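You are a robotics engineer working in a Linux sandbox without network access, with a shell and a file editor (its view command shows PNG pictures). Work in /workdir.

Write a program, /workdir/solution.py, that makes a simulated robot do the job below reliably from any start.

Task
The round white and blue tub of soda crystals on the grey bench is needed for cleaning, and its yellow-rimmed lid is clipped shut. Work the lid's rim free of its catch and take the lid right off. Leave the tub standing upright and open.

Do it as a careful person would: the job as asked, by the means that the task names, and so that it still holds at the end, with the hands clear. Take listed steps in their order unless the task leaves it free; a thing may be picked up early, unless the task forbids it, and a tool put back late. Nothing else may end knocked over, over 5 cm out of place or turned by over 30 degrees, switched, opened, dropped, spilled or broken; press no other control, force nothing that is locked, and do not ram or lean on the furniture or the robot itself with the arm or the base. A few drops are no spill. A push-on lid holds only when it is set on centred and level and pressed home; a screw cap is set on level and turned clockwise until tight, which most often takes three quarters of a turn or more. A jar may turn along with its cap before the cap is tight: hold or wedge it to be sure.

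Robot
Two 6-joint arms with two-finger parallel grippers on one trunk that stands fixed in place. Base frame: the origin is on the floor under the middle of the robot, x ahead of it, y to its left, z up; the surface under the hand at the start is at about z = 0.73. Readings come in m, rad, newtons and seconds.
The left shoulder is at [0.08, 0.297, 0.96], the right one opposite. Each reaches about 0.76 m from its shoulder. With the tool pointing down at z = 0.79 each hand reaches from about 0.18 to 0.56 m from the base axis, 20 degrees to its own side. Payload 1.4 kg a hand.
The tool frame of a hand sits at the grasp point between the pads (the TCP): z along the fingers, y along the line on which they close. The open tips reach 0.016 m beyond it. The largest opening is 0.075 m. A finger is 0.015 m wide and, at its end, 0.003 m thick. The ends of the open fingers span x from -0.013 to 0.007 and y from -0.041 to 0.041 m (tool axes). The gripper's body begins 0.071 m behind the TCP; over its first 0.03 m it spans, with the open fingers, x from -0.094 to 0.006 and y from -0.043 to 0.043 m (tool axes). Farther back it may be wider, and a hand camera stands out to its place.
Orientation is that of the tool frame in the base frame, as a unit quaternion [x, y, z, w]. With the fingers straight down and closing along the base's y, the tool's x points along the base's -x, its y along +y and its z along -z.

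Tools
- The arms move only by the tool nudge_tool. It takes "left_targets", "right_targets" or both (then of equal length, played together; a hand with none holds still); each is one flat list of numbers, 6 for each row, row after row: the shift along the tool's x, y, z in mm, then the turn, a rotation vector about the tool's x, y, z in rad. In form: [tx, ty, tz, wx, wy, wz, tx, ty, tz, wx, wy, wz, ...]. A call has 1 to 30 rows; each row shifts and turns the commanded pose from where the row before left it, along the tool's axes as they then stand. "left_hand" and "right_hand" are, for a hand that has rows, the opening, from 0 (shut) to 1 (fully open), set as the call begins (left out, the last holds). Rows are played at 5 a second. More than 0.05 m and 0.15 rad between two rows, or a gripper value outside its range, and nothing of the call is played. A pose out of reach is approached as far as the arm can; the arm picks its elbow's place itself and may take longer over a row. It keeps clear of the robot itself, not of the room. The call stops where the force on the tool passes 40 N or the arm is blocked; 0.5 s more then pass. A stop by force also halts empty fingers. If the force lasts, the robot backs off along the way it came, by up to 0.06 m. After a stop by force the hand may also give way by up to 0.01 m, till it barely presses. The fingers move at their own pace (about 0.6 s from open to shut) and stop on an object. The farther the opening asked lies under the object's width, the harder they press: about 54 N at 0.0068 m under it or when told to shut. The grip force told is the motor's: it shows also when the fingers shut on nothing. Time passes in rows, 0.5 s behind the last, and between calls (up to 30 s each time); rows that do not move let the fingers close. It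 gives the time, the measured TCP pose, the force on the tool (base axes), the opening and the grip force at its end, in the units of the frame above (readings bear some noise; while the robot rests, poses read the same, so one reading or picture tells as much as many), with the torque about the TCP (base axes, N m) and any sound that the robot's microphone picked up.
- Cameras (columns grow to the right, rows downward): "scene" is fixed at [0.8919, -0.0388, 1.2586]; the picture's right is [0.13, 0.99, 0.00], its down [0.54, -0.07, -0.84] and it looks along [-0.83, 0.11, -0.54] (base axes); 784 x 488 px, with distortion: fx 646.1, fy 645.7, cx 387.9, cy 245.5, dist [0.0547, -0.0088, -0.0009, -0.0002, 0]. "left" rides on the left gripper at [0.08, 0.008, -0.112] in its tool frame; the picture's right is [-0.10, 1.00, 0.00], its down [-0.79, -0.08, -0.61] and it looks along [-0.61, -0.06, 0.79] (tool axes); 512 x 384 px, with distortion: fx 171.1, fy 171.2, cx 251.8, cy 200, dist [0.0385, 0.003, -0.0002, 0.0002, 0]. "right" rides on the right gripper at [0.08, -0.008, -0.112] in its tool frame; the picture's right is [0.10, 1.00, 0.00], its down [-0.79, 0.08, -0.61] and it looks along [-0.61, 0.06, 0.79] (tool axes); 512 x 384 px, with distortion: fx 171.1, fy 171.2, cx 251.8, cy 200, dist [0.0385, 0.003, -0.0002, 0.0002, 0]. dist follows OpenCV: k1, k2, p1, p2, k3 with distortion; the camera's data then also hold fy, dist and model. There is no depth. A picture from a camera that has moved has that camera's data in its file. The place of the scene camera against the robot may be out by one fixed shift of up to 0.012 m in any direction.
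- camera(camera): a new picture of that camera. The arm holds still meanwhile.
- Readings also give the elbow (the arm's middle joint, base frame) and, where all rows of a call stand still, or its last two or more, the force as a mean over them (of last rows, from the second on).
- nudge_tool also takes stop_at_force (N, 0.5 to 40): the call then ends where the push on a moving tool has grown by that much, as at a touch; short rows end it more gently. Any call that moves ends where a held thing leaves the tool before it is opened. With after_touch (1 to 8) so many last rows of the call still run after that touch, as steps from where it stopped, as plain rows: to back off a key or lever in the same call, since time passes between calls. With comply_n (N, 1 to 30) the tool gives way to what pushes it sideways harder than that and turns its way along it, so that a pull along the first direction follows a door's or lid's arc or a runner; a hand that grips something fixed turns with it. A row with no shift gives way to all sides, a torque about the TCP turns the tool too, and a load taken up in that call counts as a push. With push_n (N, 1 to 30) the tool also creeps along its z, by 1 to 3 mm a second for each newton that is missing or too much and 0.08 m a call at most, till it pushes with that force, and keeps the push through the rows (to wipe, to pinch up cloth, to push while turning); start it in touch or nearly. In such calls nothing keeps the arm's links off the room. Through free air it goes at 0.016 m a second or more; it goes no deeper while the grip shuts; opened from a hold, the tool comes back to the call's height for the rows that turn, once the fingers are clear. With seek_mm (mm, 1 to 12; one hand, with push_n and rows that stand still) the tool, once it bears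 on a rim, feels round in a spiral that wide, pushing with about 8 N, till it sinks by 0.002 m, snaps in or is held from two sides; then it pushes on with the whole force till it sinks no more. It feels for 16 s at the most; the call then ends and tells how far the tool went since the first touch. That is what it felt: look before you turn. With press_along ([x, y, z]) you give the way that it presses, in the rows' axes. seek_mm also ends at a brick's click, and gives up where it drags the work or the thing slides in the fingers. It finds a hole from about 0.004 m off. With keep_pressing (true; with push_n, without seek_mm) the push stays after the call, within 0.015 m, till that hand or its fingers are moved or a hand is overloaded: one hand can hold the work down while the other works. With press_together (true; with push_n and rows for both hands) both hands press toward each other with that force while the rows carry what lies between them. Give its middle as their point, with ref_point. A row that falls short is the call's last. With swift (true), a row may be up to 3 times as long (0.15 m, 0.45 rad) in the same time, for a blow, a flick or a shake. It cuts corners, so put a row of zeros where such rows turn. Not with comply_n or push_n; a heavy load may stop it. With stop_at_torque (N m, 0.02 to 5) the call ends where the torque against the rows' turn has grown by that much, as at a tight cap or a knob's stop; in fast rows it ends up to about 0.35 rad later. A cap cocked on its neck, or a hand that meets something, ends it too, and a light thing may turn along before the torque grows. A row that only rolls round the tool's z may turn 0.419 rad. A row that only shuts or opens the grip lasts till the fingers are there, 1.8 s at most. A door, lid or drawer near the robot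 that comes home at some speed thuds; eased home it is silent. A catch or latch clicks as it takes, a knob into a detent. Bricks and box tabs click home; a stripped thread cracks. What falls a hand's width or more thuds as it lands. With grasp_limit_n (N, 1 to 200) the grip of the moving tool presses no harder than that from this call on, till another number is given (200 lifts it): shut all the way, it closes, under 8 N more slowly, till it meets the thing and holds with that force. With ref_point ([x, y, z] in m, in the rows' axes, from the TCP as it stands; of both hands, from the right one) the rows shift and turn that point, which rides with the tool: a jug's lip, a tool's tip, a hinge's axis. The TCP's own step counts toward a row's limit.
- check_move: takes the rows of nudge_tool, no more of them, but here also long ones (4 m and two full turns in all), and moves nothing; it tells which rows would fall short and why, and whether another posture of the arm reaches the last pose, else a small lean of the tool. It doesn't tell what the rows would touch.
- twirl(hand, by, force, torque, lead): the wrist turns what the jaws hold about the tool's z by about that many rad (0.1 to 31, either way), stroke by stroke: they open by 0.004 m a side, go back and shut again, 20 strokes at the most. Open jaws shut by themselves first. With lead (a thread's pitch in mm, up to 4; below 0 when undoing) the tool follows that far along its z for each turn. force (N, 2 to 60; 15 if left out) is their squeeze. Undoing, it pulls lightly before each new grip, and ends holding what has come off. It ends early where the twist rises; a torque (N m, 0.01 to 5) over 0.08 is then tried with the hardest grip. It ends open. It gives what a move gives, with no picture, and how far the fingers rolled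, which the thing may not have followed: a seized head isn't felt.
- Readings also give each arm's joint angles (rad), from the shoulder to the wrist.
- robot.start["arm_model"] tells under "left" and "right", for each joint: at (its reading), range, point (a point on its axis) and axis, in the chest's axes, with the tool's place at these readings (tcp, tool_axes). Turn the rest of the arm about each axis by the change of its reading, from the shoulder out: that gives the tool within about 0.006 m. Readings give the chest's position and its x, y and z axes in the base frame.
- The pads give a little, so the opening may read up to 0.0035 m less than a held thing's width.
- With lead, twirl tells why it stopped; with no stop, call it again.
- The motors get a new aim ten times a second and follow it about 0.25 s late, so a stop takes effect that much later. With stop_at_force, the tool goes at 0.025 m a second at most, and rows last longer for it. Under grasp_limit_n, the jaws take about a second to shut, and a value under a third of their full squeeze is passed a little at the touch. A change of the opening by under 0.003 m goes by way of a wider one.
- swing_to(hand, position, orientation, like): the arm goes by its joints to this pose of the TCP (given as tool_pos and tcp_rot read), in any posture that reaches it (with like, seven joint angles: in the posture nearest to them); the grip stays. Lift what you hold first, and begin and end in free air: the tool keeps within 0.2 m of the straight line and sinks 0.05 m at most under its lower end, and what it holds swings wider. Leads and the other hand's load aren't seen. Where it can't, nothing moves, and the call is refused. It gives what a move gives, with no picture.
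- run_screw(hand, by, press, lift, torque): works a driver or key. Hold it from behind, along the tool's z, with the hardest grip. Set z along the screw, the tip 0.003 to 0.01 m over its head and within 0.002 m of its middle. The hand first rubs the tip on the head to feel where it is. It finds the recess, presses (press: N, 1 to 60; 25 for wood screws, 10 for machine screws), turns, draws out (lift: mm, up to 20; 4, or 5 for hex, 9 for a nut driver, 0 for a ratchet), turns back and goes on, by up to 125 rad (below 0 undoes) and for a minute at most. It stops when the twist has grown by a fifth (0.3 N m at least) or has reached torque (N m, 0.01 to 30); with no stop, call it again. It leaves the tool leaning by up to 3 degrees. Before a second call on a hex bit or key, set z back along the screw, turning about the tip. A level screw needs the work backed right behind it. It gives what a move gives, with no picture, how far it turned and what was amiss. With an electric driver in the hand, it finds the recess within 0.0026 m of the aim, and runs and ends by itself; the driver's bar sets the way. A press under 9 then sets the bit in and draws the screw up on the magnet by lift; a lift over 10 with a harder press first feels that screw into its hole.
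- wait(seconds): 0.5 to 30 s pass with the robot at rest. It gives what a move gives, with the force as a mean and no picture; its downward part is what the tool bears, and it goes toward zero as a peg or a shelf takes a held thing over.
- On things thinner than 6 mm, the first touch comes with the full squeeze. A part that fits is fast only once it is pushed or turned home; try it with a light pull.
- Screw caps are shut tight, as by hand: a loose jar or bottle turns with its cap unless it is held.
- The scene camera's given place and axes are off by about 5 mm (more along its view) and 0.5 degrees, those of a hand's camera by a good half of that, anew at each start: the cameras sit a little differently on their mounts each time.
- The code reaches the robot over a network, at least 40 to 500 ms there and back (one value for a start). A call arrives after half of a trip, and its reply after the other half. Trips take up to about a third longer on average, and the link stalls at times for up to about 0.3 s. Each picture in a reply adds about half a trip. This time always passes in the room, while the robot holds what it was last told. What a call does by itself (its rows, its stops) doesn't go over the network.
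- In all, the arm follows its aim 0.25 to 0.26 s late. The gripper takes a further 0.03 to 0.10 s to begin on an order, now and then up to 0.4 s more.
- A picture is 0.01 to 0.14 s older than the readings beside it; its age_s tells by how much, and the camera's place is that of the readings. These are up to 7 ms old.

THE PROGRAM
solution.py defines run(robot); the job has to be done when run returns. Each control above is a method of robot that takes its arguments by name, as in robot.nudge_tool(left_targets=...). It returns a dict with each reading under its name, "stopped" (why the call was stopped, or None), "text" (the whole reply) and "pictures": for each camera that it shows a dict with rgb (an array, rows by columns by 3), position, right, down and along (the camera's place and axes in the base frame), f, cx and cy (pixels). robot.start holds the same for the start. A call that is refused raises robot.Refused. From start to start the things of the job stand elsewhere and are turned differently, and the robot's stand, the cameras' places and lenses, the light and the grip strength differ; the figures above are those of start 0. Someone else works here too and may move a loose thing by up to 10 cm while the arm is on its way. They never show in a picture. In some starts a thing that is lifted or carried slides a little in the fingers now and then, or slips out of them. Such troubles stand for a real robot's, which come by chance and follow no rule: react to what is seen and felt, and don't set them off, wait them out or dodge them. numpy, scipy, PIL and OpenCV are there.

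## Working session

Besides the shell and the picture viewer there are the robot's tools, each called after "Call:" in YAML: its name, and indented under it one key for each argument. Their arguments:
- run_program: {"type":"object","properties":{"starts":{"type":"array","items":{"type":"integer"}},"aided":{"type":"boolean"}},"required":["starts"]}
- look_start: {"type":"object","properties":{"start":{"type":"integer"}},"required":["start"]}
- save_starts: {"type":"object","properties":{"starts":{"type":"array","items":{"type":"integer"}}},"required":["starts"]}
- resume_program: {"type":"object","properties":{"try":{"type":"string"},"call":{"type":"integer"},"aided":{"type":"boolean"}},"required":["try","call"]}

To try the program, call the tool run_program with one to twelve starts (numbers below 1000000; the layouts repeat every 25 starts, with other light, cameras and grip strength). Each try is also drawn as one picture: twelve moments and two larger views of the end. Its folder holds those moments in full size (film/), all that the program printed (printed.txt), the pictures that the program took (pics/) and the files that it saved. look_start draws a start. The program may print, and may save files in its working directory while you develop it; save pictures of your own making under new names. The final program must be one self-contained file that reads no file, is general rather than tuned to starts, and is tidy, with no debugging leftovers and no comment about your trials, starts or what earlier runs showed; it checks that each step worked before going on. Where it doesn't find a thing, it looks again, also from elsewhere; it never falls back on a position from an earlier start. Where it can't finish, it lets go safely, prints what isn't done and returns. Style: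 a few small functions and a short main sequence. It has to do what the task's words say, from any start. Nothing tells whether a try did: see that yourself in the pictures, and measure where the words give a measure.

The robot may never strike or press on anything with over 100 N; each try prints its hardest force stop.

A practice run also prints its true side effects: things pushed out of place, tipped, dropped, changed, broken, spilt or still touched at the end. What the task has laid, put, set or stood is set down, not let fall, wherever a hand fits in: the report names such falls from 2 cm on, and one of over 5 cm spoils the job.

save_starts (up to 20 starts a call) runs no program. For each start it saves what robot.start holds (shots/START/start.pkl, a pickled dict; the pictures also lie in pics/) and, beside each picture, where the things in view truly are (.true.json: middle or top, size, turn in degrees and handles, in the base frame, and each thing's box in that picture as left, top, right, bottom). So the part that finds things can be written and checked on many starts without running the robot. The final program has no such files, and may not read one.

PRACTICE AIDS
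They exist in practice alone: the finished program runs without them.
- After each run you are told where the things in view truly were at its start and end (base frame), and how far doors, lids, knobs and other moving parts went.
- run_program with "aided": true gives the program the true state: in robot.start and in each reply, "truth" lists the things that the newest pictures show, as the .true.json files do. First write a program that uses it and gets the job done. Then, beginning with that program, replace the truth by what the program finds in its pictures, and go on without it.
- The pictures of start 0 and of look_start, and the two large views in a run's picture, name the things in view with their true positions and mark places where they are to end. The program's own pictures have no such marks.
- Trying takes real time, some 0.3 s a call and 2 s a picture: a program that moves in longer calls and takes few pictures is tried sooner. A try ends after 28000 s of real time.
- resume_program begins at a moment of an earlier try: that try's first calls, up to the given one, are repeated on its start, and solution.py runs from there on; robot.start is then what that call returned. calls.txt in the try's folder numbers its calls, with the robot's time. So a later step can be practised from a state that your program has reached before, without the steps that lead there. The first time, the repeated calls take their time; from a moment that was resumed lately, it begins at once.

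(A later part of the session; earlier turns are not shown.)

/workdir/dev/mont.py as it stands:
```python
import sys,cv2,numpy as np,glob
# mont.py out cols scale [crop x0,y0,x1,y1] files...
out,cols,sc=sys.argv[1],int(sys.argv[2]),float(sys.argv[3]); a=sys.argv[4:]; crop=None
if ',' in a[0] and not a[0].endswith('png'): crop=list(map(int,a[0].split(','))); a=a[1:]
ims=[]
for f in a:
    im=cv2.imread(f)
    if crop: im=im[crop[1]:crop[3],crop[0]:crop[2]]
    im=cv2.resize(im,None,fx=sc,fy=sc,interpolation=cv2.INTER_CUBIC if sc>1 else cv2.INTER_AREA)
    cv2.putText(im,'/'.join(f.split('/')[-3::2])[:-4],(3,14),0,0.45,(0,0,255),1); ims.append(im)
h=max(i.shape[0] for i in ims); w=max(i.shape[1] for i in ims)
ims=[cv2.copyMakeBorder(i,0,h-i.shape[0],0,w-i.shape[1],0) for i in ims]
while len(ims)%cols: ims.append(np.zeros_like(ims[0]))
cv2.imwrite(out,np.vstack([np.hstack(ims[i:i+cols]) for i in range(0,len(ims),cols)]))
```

Call:
run_program:
  starts: [749,774,799,824,849,874,899,924]

```text
start 749: the program ran to its end; ended at 104 s after 64 calls; force stops 0; side effects: none; picture: runs/058_start749/film.png
truly, at the start (base frame, m): soda crystals tub middle [0.658, -0.146, 0.784], turned -144.0 degrees; light switch middle [0.441, -0.448, 0.782], turned to 60.0 degrees (shut 0.0, open 60.0); vice switch middle [0.391, -0.497, 0.782], turned to 0.0 degrees (shut 0.0, open 60.0); lid middle [0.658, -0.146, 0.836], turned -144.0 degrees; main switch middle [0.491, -0.502, 0.795], turned to 90.0 degrees (shut 0.0, open 90.0); program switch middle [0.338, -0.55, 0.782], turned to 0.0 degrees (shut 0.0, open 60.0); aluminium blank middle [0.629, -0.42, 0.771], turned -135.0 degrees; aluminium blank middle [0.689, -0.36, 0.771], turned -135.0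 degrees; table button middle [0.288, -0.602, 0.775], slid to -0.0 (shut 0.0, open 0.004)
truly, at the end (base frame, m): soda crystals tub middle [0.666, -0.153, 0.784], turned -146.0 degrees; vice switch middle [0.391, -0.497, 0.782], turned to 0.0 degrees (shut 0.0, open 60.0); light switch middle [0.441, -0.448, 0.782], turned to 60.0 degrees (shut 0.0, open 60.0); program switch middle [0.338, -0.55, 0.782], turned to 0.0 degrees (shut 0.0, open 60.0); main switch middle [0.491, -0.502, 0.795], turned to 90.0 degrees (shut 0.0, open 90.0); lid middle [0.491, -0.087, 0.735], turned -140.0 degrees; table button middle [0.288, -0.602, 0.775], slid to -0.0 (shut 0.0, open 0.004); reset button middle [0.256, -0.634, 0.775], slid to -0.0 (shut 0.0, open 0.004); stop button middle [0.225, -0.666, 0.775], slid to -0.0 (shut 0.0, open 0.004); start button middle [0.193, -0.697, 0.775], slid to -0.0 (shut 0.0, open 0.004); emergency stop middle [0.246, -0.744, 0.807], slid to 0.0 (shut 0.0, open 0.008); aluminium blank middle [0.629, -0.42, 0.771], turned -135.0 degrees
truly, parts that move: light switch turns from 0 (shut) to 60 (open) degrees: 60 at the start, 60 to 60 on the way, 60 at the end; vice switch turns from 0 (shut) to 60 (open) degrees: 0 at the start, 0 to 0 on the way, 0 at the end; main switch turns from 0 (shut) to 90 (open) degrees: 90 at the start, 90 to 90 on the way, 90 at the end; program switch turns from 0 (shut) to 60 (open) degrees: 0 at the start, 0 to 0 on the way, 0 at the end; table button slides from 0 (shut) to 4 (open) mm: -0 at the start, -0 to -0 on the way, -0 at the end; reset button slides from 0 (shut) to 4 (open) mm: -0 at the start, -0 to -0 on the way, -0 at the end; stop button slides from 0 (shut) to 4 (open) mm: -0 at the start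, -0 to -0 on the way, -0 at the end; start button slides from 0 (shut) to 4 (open) mm: -0 at the start, -0 to -0 on the way, -0 at the end
The tub stands open; its lid lies on the bench.

start 774: the program ran to its end; ended at 96 s after 60 calls; force stops 0; side effects: none; picture: runs/058_start774/film.png
truly, at the start (base frame, m): soda crystals tub middle [0.658, -0.146, 0.784], turned -144.0 degrees; light switch middle [0.441, -0.448, 0.782], turned to 60.0 degrees (shut 0.0, open 60.0); vice switch middle [0.391, -0.497, 0.782], turned to 0.0 degrees (shut 0.0, open 60.0); program switch middle [0.338, -0.55, 0.782], turned to 0.0 degrees (shut 0.0, open 60.0); main switch middle [0.491, -0.502, 0.795], turned to 90.0 degrees (shut 0.0, open 90.0); lid middle [0.658, -0.146, 0.836], turned -144.0 degrees; table button middle [0.288, -0.602, 0.775], slid to -0.0 (shut 0.0, open 0.004); aluminium blank middle [0.629, -0.42, 0.771], turned -135.0 degrees; aluminium blank middle [0.689, -0.36, 0.771], turned -135.0 degrees
truly, at the end (base frame, m): soda crystals tub middle [0.655, -0.15, 0.784], turned -149.0 degrees; vice switch middle [0.391, -0.497, 0.782], turned to 0.0 degrees (shut 0.0, open 60.0); light switch middle [0.441, -0.448, 0.782], turned to 60.0 degrees (shut 0.0, open 60.0); program switch middle [0.338, -0.55, 0.782], turned to 0.0 degrees (shut 0.0, open 60.0); main switch middle [0.491, -0.502, 0.795], turned to 90.0 degrees (shut 0.0, open 90.0); table button middle [0.288, -0.602, 0.775], slid to -0.0 (shut 0.0, open 0.004); reset button middle [0.256, -0.634, 0.775], slid to -0.0 (shut 0.0, open 0.004); lid middle [0.712, 0.008, 0.735], turned -127.0 degrees; stop button middle [0.224, -0.666, 0.775], slid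 to -0.0 (shut 0.0, open 0.004); start button middle [0.193, -0.697, 0.775], slid to -0.0 (shut 0.0, open 0.004); emergency stop middle [0.246, -0.744, 0.807], slid to 0.0 (shut 0.0, open 0.008); aluminium blank middle [0.629, -0.42, 0.771], turned -135.0 degrees
truly, parts that move: light switch turns from 0 (shut) to 60 (open) degrees: 60 at the start, 60 to 60 on the way, 60 at the end; vice switch turns from 0 (shut) to 60 (open) degrees: 0 at the start, 0 to 0 on the way, 0 at the end; program switch turns from 0 (shut) to 60 (open) degrees: 0 at the start, 0 to 0 on the way, 0 at the end; main switch turns from 0 (shut) to 90 (open) degrees: 90 at the start, 90 to 90 on the way, 90 at the end; table button slides from 0 (shut) to 4 (open) mm: -0 at the start, -0 to -0 on the way, -0 at the end; reset button slides from 0 (shut) to 4 (open) mm: -0 at the start, -0 to -0 on the way, -0 at the end; stop button slides from 0 (shut) to 4 (open) mm: -0 at the start, -0 to -0 on the way, -0 at the end; start button slides from 0 (shut) to 4 (open) mm: -0 at the start, -0 to -0 on the way, -0 at the end
The tub stands open; its lid lies on the bench.

start 799: the program ran to its end; ended at 109 s after 60 calls; force stops 0; side effects: none; picture: runs/058_start799/film.png
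truly, at the start (base frame, m): soda crystals tub middle [0.658, -0.146, 0.784], turned -144.0 degrees; light switch middle [0.441, -0.448, 0.782], turned to 60.0 degrees (shut 0.0, open 60.0); vice switch middle [0.391, -0.497, 0.782], turned to 0.0 degrees (shut 0.0, open 60.0); lid middle [0.658, -0.146, 0.836], turned -144.0 degrees; main switch middle [0.491, -0.502, 0.795], turned to 90.0 degrees (shut 0.0, open 90.0); program switch middle [0.338, -0.55, 0.782], turned to 0.0 degrees (shut 0.0, open 60.0); aluminium blank middle [0.629, -0.42, 0.771], turned -135.0 degrees; aluminium blank middle [0.689, -0.36, 0.771], turned -135.0 degrees; table button middle [0.288, -0.602, 0.775], slid to -0.0 (shut 0.0, open 0.004)
truly, at the end (base frame, m): soda crystals tub middle [0.662, -0.15, 0.784], turned -145.0 degrees; vice switch middle [0.391, -0.497, 0.782], turned to 0.0 degrees (shut 0.0, open 60.0); light switch middle [0.441, -0.448, 0.782], turned to 60.0 degrees (shut 0.0, open 60.0); program switch middle [0.338, -0.55, 0.782], turned to 0.0 degrees (shut 0.0, open 60.0); main switch middle [0.491, -0.502, 0.795], turned to 90.0 degrees (shut 0.0, open 90.0); table button middle [0.288, -0.602, 0.775], slid to -0.0 (shut 0.0, open 0.004); reset button middle [0.256, -0.634, 0.775], slid to -0.0 (shut 0.0, open 0.004); lid middle [0.716, 0.008, 0.735], turned -122.0 degrees; stop button middle [0.225, -0.666, 0.775], slid to -0.0 (shut 0.0, open 0.004); start button middle [0.193, -0.697, 0.775], slid to -0.0 (shut 0.0, open 0.004); emergency stop middle [0.246, -0.744, 0.807], slid to 0.0 (shut 0.0, open 0.008); aluminium blank middle [0.629, -0.42, 0.771], turned -135.0 degrees
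truly, parts that move: light switch turns from 0 (shut) to 60 (open) degrees: 60 at the start, 60 to 60 on the way, 60 at the end; vice switch turns from 0 (shut) to 60 (open) degrees: 0 at the start, 0 to 0 on the way, 0 at the end; main switch turns from 0 (shut) to 90 (open) degrees: 90 at the start, 90 to 90 on the way, 90 at the end; program switch turns from 0 (shut) to 60 (open) degrees: 0 at the start, 0 to 0 on the way, 0 at the end; table button slides from 0 (shut) to 4 (open) mm: -0 at the start, -0 to -0 on the way, -0 at the end; reset button slides from 0 (shut) to 4 (open) mm: -0 at the start, -0 to -0 on the way, -0 at the end; stop button slides from 0 (shut) to 4 (open) mm: -0 at the start, -0 to -0 on the way, -0 at the end; start button slides from 0 (shut) to 4 (open) mm: -0 at the start, -0 to -0 on the way, -0 at the end
The tub stands open; its lid lies on the bench.

start 824: the program ran to its end; ended at 101 s after 60 calls; force stops 0; side effects: none; picture: runs/058_start824/film.png
truly, at the start (base frame, m): soda crystals tub middle [0.658, -0.146, 0.784], turned -144.0 degrees; light switch middle [0.441, -0.448, 0.782], turned to 60.0 degrees (shut 0.0, open 60.0); vice switch middle [0.391, -0.497, 0.782], turned to 0.0 degrees (shut 0.0, open 60.0); main switch middle [0.491, -0.502, 0.795], turned to 90.0 degrees (shut 0.0, open 90.0); program switch middle [0.338, -0.55, 0.782], turned to 0.0 degrees (shut 0.0, open 60.0); lid middle [0.658, -0.146, 0.836], turned -144.0 degrees; table button middle [0.288, -0.602, 0.775], slid to -0.0 (shut 0.0, open 0.004); aluminium blank middle [0.629, -0.42, 0.771], turned -135.0 degrees
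truly, at the end (base frame, m): soda crystals tub middle [0.664, -0.14, 0.784], turned -148.0 degrees; vice switch middle [0.391, -0.497, 0.782], turned to 0.0 degrees (shut 0.0, open 60.0); light switch middle [0.441, -0.448, 0.782], turned to 60.0 degrees (shut 0.0, open 60.0); program switch middle [0.338, -0.55, 0.782], turned to 0.0 degrees (shut 0.0, open 60.0); main switch middle [0.491, -0.502, 0.795], turned to 90.0 degrees (shut 0.0, open 90.0); table button middle [0.288, -0.602, 0.775], slid to -0.0 (shut 0.0, open 0.004); reset button middle [0.256, -0.634, 0.775], slid to -0.0 (shut 0.0, open 0.004); lid middle [0.706, 0.006, 0.735], turned -126.0 degrees; stop button middle [0.225, -0.666, 0.775], slid to -0.0 (shut 0.0, open 0.004); start button middle [0.193, -0.697, 0.775], slid to -0.0 (shut 0.0, open 0.004); emergency stop middle [0.246, -0.744, 0.807], slid to 0.0 (shut 0.0, open 0.008); aluminium blank middle [0.629, -0.42, 0.771], turned -135.0 degrees
truly, parts that move: light switch turns from 0 (shut) to 60 (open) degrees: 60 at the start, 60 to 60 on the way, 60 at the end; vice switch turns from 0 (shut) to 60 (open) degrees: 0 at the start, 0 to 0 on the way, 0 at the end; main switch turns from 0 (shut) to 90 (open) degrees: 90 at the start, 90 to 90 on the way, 90 at the end; program switch turns from 0 (shut) to 60 (open) degrees: 0 at the start, 0 to 0 on the way, 0 at the end; table button slides from 0 (shut) to 4 (open) mm: -0 at the start, -0 to -0 on the way, -0 at the end; reset button slides from 0 (shut) to 4 (open) mm: -0 at the start, -0 to -0 on the way, -0 at the end; stop button slides from 0 (shut) to 4 (open) mm: -0 at the start, -0 to -0 on the way, -0 at the end; start button slides from 0 (shut) to 4 (open) mm: -0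 at the start, -0 to -0 on the way, -0 at the end
The tub stands open; its lid lies on the bench.

start 849: the program ran to its end; ended at 127 s after 66 calls; force stops 0; side effects: none; picture: runs/058_start849/film.png
truly, at the start (base frame, m): soda crystals tub middle [0.658, -0.146, 0.784], turned -144.0 degrees; light switch middle [0.441, -0.448, 0.782], turned to 60.0 degrees (shut 0.0, open 60.0); vice switch middle [0.391, -0.497, 0.782], turned to 0.0 degrees (shut 0.0, open 60.0); main switch middle [0.491, -0.502, 0.795], turned to 90.0 degrees (shut 0.0, open 90.0); lid middle [0.658, -0.146, 0.836], turned -144.0 degrees; program switch middle [0.338, -0.55, 0.782], turned to 0.0 degrees (shut 0.0, open 60.0); aluminium blank middle [0.629, -0.42, 0.771], turned -135.0 degrees; table button middle [0.288, -0.602, 0.775], slid to -0.0 (shut 0.0, open 0.004)
truly, at the end (base frame, m): soda crystals tub middle [0.653, -0.157, 0.784], turned -145.0 degrees; vice switch middle [0.391, -0.497, 0.782], turned to 0.0 degrees (shut 0.0, open 60.0); light switch middle [0.441, -0.448, 0.782], turned to 60.0 degrees (shut 0.0, open 60.0); program switch middle [0.338, -0.55, 0.782], turned to 0.0 degrees (shut 0.0, open 60.0); main switch middle [0.491, -0.502, 0.795], turned to 90.0 degrees (shut 0.0, open 90.0); table button middle [0.288, -0.602, 0.775], slid to -0.0 (shut 0.0, open 0.004); reset button middle [0.256, -0.634, 0.775], slid to -0.0 (shut 0.0, open 0.004); lid middle [0.716, 0.004, 0.735], turned -117.0 degrees; stop button middle [0.225, -0.666, 0.775], slid to -0.0 (shut 0.0, open 0.004); start button middle [0.193, -0.697, 0.775], slid to -0.0 (shut 0.0, open 0.004); emergency stop middle [0.246, -0.744, 0.807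], slid to 0.0 (shut 0.0, open 0.008); aluminium blank middle [0.629, -0.42, 0.771], turned -135.0 degrees
truly, parts that move: light switch turns from 0 (shut) to 60 (open) degrees: 60 at the start, 60 to 60 on the way, 60 at the end; vice switch turns from 0 (shut) to 60 (open) degrees: 0 at the start, 0 to 0 on the way, 0 at the end; main switch turns from 0 (shut) to 90 (open) degrees: 90 at the start, 90 to 90 on the way, 90 at the end; program switch turns from 0 (shut) to 60 (open) degrees: 0 at the start, 0 to 0 on the way, 0 at the end; table button slides from 0 (shut) to 4 (open) mm: -0 at the start, -0 to -0 on the way, -0 at the end; reset button slides from 0 (shut) to 4 (open) mm: -0 at the start, -0 to -0 on the way, -0 at the end; stop button slides from 0 (shut) to 4 (open) mm: -0 at the start, -0 to -0 on the way, -0 at the end; start button slides from 0 (shut) to 4 (open) mm: -0 at the start, -0 to -0 on the way, -0 at the end
The tub stands open; its lid lies on the bench.

start 874: the program ran to its end; ended at 113 s after 60 calls; force stops 0; side effects: none; picture: runs/058_start874/film.png
truly, at the start (base frame, m): soda crystals tub middle [0.658, -0.146, 0.784], turned -144.0 degrees; light switch middle [0.441, -0.448, 0.782], turned to 60.0 degrees (shut 0.0, open 60.0); vice switch middle [0.391, -0.497, 0.782], turned to 0.0 degrees (shut 0.0, open 60.0); main switch middle [0.491, -0.502, 0.795], turned to 90.0 degrees (shut 0.0, open 90.0); program switch middle [0.338, -0.55, 0.782], turned to 0.0 degrees (shut 0.0, open 60.0); lid middle [0.658, -0.146, 0.836], turned -144.0 degrees; table button middle [0.288, -0.602, 0.775], slid to -0.0 (shut 0.0, open 0.004); aluminium blank middle [0.629, -0.42, 0.771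], turned -135.0 degrees
truly, at the end (base frame, m): soda crystals tub middle [0.661, -0.15, 0.784], turned -144.0 degrees; vice switch middle [0.391, -0.497, 0.782], turned to 0.0 degrees (shut 0.0, open 60.0); light switch middle [0.441, -0.448, 0.782], turned to 60.0 degrees (shut 0.0, open 60.0); program switch middle [0.338, -0.55, 0.782], turned to 0.0 degrees (shut 0.0, open 60.0); main switch middle [0.491, -0.502, 0.795], turned to 90.0 degrees (shut 0.0, open 90.0); table button middle [0.288, -0.602, 0.775], slid to -0.0 (shut 0.0, open 0.004); reset button middle [0.256, -0.634, 0.775], slid to -0.0 (shut 0.0, open 0.004); lid middle [0.712, 0.007, 0.735], turned -124.0 degrees; stop button middle [0.225, -0.666, 0.775], slid to -0.0 (shut 0.0, open 0.004); start button middle [0.193, -0.697, 0.775], slid to -0.0 (shut 0.0, open 0.004); emergency stop middle [0.246, -0.744, 0.807], slid to 0.0 (shut 0.0, open 0.008); aluminium blank middle [0.629, -0.42, 0.771], turned -135.0 degrees
truly, parts that move: light switch turns from 0 (shut) to 60 (open) degrees: 60 at the start, 60 to 60 on the way, 60 at the end; vice switch turns from 0 (shut) to 60 (open) degrees: 0 at the start, 0 to 0 on the way, 0 at the end; main switch turns from 0 (shut) to 90 (open) degrees: 90 at the start, 90 to 90 on the way, 90 at the end; program switch turns from 0 (shut) to 60 (open) degrees: 0 at the start, 0 to 0 on the way, 0 at the end; table button slides from 0 (shut) to 4 (open) mm: -0 at the start, -0 to -0 on the way, -0 at the end; reset button slides from 0 (shut) to 4 (open) mm: -0 at the start, -0 to -0 on the way, -0 at the end; stop button slides from 0 (shut) to 4 (open) mm: -0 at the start, -0 to -0 on the way, -0 at the end; start button slides from 0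 (shut) to 4 (open) mm: -0 at the start, -0 to -0 on the way, -0 at the end
The tub stands open; its lid lies on the bench.

start 899: the program ran to its end; ended at 118 s after 58 calls; force stops 0; side effects: none; picture: runs/058_start899/film.png
truly, at the start (base frame, m): soda crystals tub middle [0.658, -0.146, 0.784], turned -144.0 degrees; light switch middle [0.441, -0.448, 0.782], turned to 60.0 degrees (shut 0.0, open 60.0); vice switch middle [0.391, -0.497, 0.782], turned to 0.0 degrees (shut 0.0, open 60.0); program switch middle [0.338, -0.55, 0.782], turned to 0.0 degrees (shut 0.0, open 60.0); main switch middle [0.491, -0.502, 0.795], turned to 90.0 degrees (shut 0.0, open 90.0); lid middle [0.658, -0.146, 0.836], turned -144.0 degrees; table button middle [0.288, -0.602, 0.775], slid to -0.0 (shut 0.0, open 0.004); aluminium blank middle [0.629, -0.42, 0.771], turned -135.0 degrees; reset button middle [0.256, -0.634, 0.775], slid to -0.0 (shut 0.0, open 0.004); aluminium blank middle [0.689, -0.36, 0.771], turned -135.0 degrees
truly, at the end (base frame, m): soda crystals tub middle [0.658, -0.154, 0.784], turned -150.0 degrees; vice switch middle [0.391, -0.497, 0.782], turned to 0.0 degrees (shut 0.0, open 60.0); light switch middle [0.441, -0.448, 0.782], turned to 60.0 degrees (shut 0.0, open 60.0); program switch middle [0.338, -0.55, 0.782], turned to 0.0 degrees (shut 0.0, open 60.0); main switch middle [0.491, -0.502, 0.795], turned to 90.0 degrees (shut 0.0, open 90.0); table button middle [0.288, -0.602, 0.775], slid to -0.0 (shut 0.0, open 0.004); lid middle [0.493, -0.089, 0.735], turned -144.0 degrees; reset button middle [0.256, -0.634, 0.775], slid to -0.0 (shut 0.0, open 0.004); stop button middle [0.224, -0.666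, 0.775], slid to -0.0 (shut 0.0, open 0.004); start button middle [0.193, -0.697, 0.775], slid to -0.0 (shut 0.0, open 0.004); emergency stop middle [0.246, -0.744, 0.807], slid to 0.0 (shut 0.0, open 0.008); aluminium blank middle [0.629, -0.42, 0.771], turned -135.0 degrees
truly, parts that move: light switch turns from 0 (shut) to 60 (open) degrees: 60 at the start, 60 to 60 on the way, 60 at the end; vice switch turns from 0 (shut) to 60 (open) degrees: 0 at the start, 0 to 0 on the way, 0 at the end; program switch turns from 0 (shut) to 60 (open) degrees: 0 at the start, 0 to 0 on the way, 0 at the end; main switch turns from 0 (shut) to 90 (open) degrees: 90 at the start, 90 to 90 on the way, 90 at the end; table button slides from 0 (shut) to 4 (open) mm: -0 at the start, -0 to -0 on the way, -0 at the end; reset button slides from 0 (shut) to 4 (open) mm: -0 at the start, -0 to -0 on the way, -0 at the end; stop button slides from 0 (shut) to 4 (open) mm: -0 at the start, -0 to -0 on the way, -0 at the end; start button slides from 0 (shut) to 4 (open) mm: -0 at the start, -0 to -0 on the way, -0 at the end
The tub stands open; its lid lies on the bench.

start 924: the program ran to its end; ended at 110 s after 60 calls; force stops 0; side effects: none; picture: runs/058_start924/film.png
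truly, at the start (base frame, m): soda crystals tub middle [0.658, -0.146, 0.784], turned -144.0 degrees; light switch middle [0.441, -0.448, 0.782], turned to 60.0 degrees (shut 0.0, open 60.0); vice switch middle [0.391, -0.497, 0.782], turned to 0.0 degrees (shut 0.0, open 60.0); program switch middle [0.338, -0.55, 0.782], turned to 0.0 degrees (shut 0.0, open 60.0); main switch middle [0.491, -0.502, 0.795], turned to 90.0 degrees (shut 0.0, open 90.0); lid middle [0.658, -0.146, 0.836], turned -144.0 degrees; table button middle [0.288, -0.602, 0.775], slid to -0.0 (shut 0.0, open 0.004); aluminium blank middle [0.629, -0.42, 0.771], turned -135.0 degrees; reset button middle [0.256, -0.634, 0.775], slid to -0.0 (shut 0.0, open 0.004); aluminium blank middle [0.689, -0.36, 0.771], turned -135.0 degrees
truly, at the end (base frame, m): soda crystals tub middle [0.663, -0.153, 0.784], turned -147.0 degrees; vice switch middle [0.391, -0.497, 0.782], turned to 0.0 degrees (shut 0.0, open 60.0); light switch middle [0.441, -0.448, 0.782], turned to 60.0 degrees (shut 0.0, open 60.0); program switch middle [0.338, -0.55, 0.782], turned to 0.0 degrees (shut 0.0, open 60.0); main switch middle [0.491, -0.502, 0.795], turned to 90.0 degrees (shut 0.0, open 90.0); table button middle [0.288, -0.602, 0.775], slid to -0.0 (shut 0.0, open 0.004); reset button middle [0.256, -0.634, 0.775], slid to -0.0 (shut 0.0, open 0.004); lid middle [0.716, 0.008, 0.735], turned -124.0 degrees; stop button middle [0.225, -0.666, 0.775], slid to -0.0 (shut 0.0, open 0.004); start button middle [0.193, -0.697, 0.775], slid to -0.0 (shut 0.0, open 0.004); emergency stop middle [0.246, -0.744, 0.807], slid to 0.0 (shut 0.0, open 0.008); aluminium blank middle [0.629, -0.42, 0.771], turned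 -135.0 degrees
truly, parts that move: light switch turns from 0 (shut) to 60 (open) degrees: 60 at the start, 60 to 60 on the way, 60 at the end; vice switch turns from 0 (shut) to 60 (open) degrees: 0 at the start, 0 to 0 on the way, 0 at the end; program switch turns from 0 (shut) to 60 (open) degrees: 0 at the start, 0 to 0 on the way, 0 at the end; main switch turns from 0 (shut) to 90 (open) degrees: 90 at the start, 90 to 90 on the way, 90 at the end; table button slides from 0 (shut) to 4 (open) mm: -0 at the start, -0 to -0 on the way, -0 at the end; reset button slides from 0 (shut) to 4 (open) mm: -0 at the start, -0 to -0 on the way, -0 at the end; stop button slides from 0 (shut) to 4 (open) mm: -0 at the start, -0 to -0 on the way, -0 at the end; start button slides from 0 (shut) to 4 (open) mm: -0 at the start, -0 to -0 on the way, -0 at the end
The tub stands open; its lid lies on the bench.
```

```bash
cd /workdir && python3 dev/mont.py /tmp/m.png 4 0.5 $(for r in runs/058_*; do ls $r/film/*.* | tail -1; done); python3 dev/mont.py /tmp/h.png 4 0.65 $(for r in runs/058_* runs/057_start724 runs/057_start812344 runs/056_start719 runs/055_start709; do ls $r/pics/*.png | tail -1; done); md5sum solution.py runs/058_start924/solution.py; echo "scene pictures per try (2 = one approach):"; for r in runs/05[5-8]_*; do n=$(ls $r/pics/*scene.png | wc -l); [ $n -ne 2 ] && echo "$r $n"; done; cat runs/05[5-8]_*/printed.txt | sort | uniq -c
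```

```text
70f654edb8a3dfb8ddfb08de67ca9037  solution.py
70f654edb8a3dfb8ddfb08de67ca9037  runs/058_start924/solution.py
scene pictures per try (2 = one approach):
runs/055_start700 3
runs/057_start1045 3
runs/057_start724 3
     44 The tub stands open; its lid lies on the bench.
```

View /tmp/m.png

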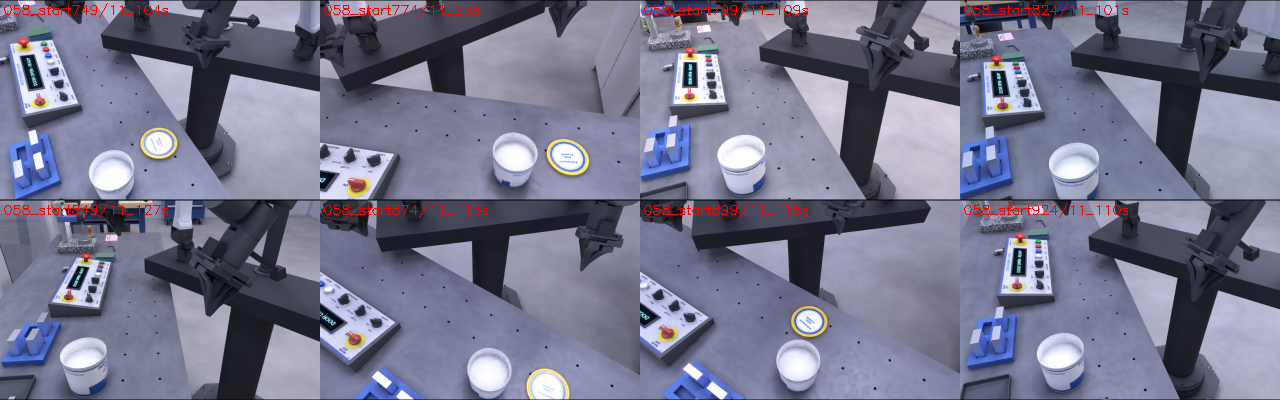

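View /tmp/h.png

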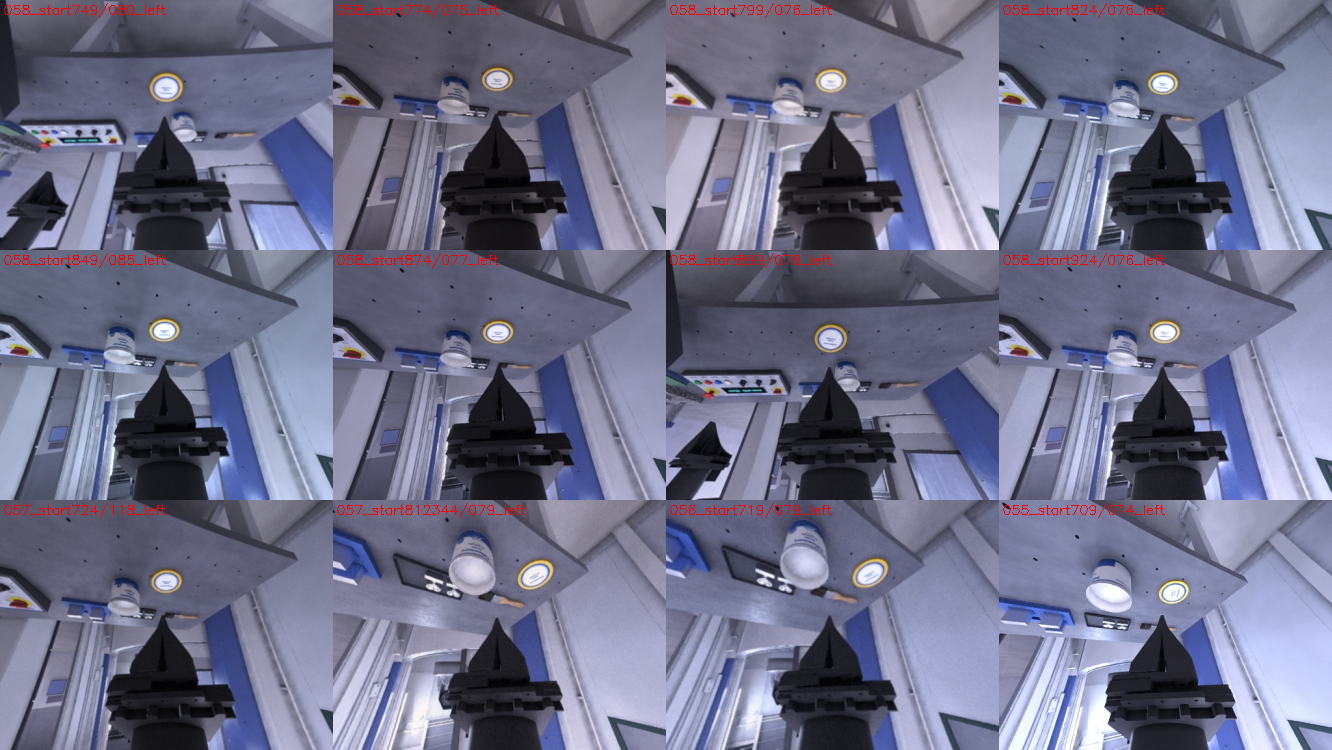

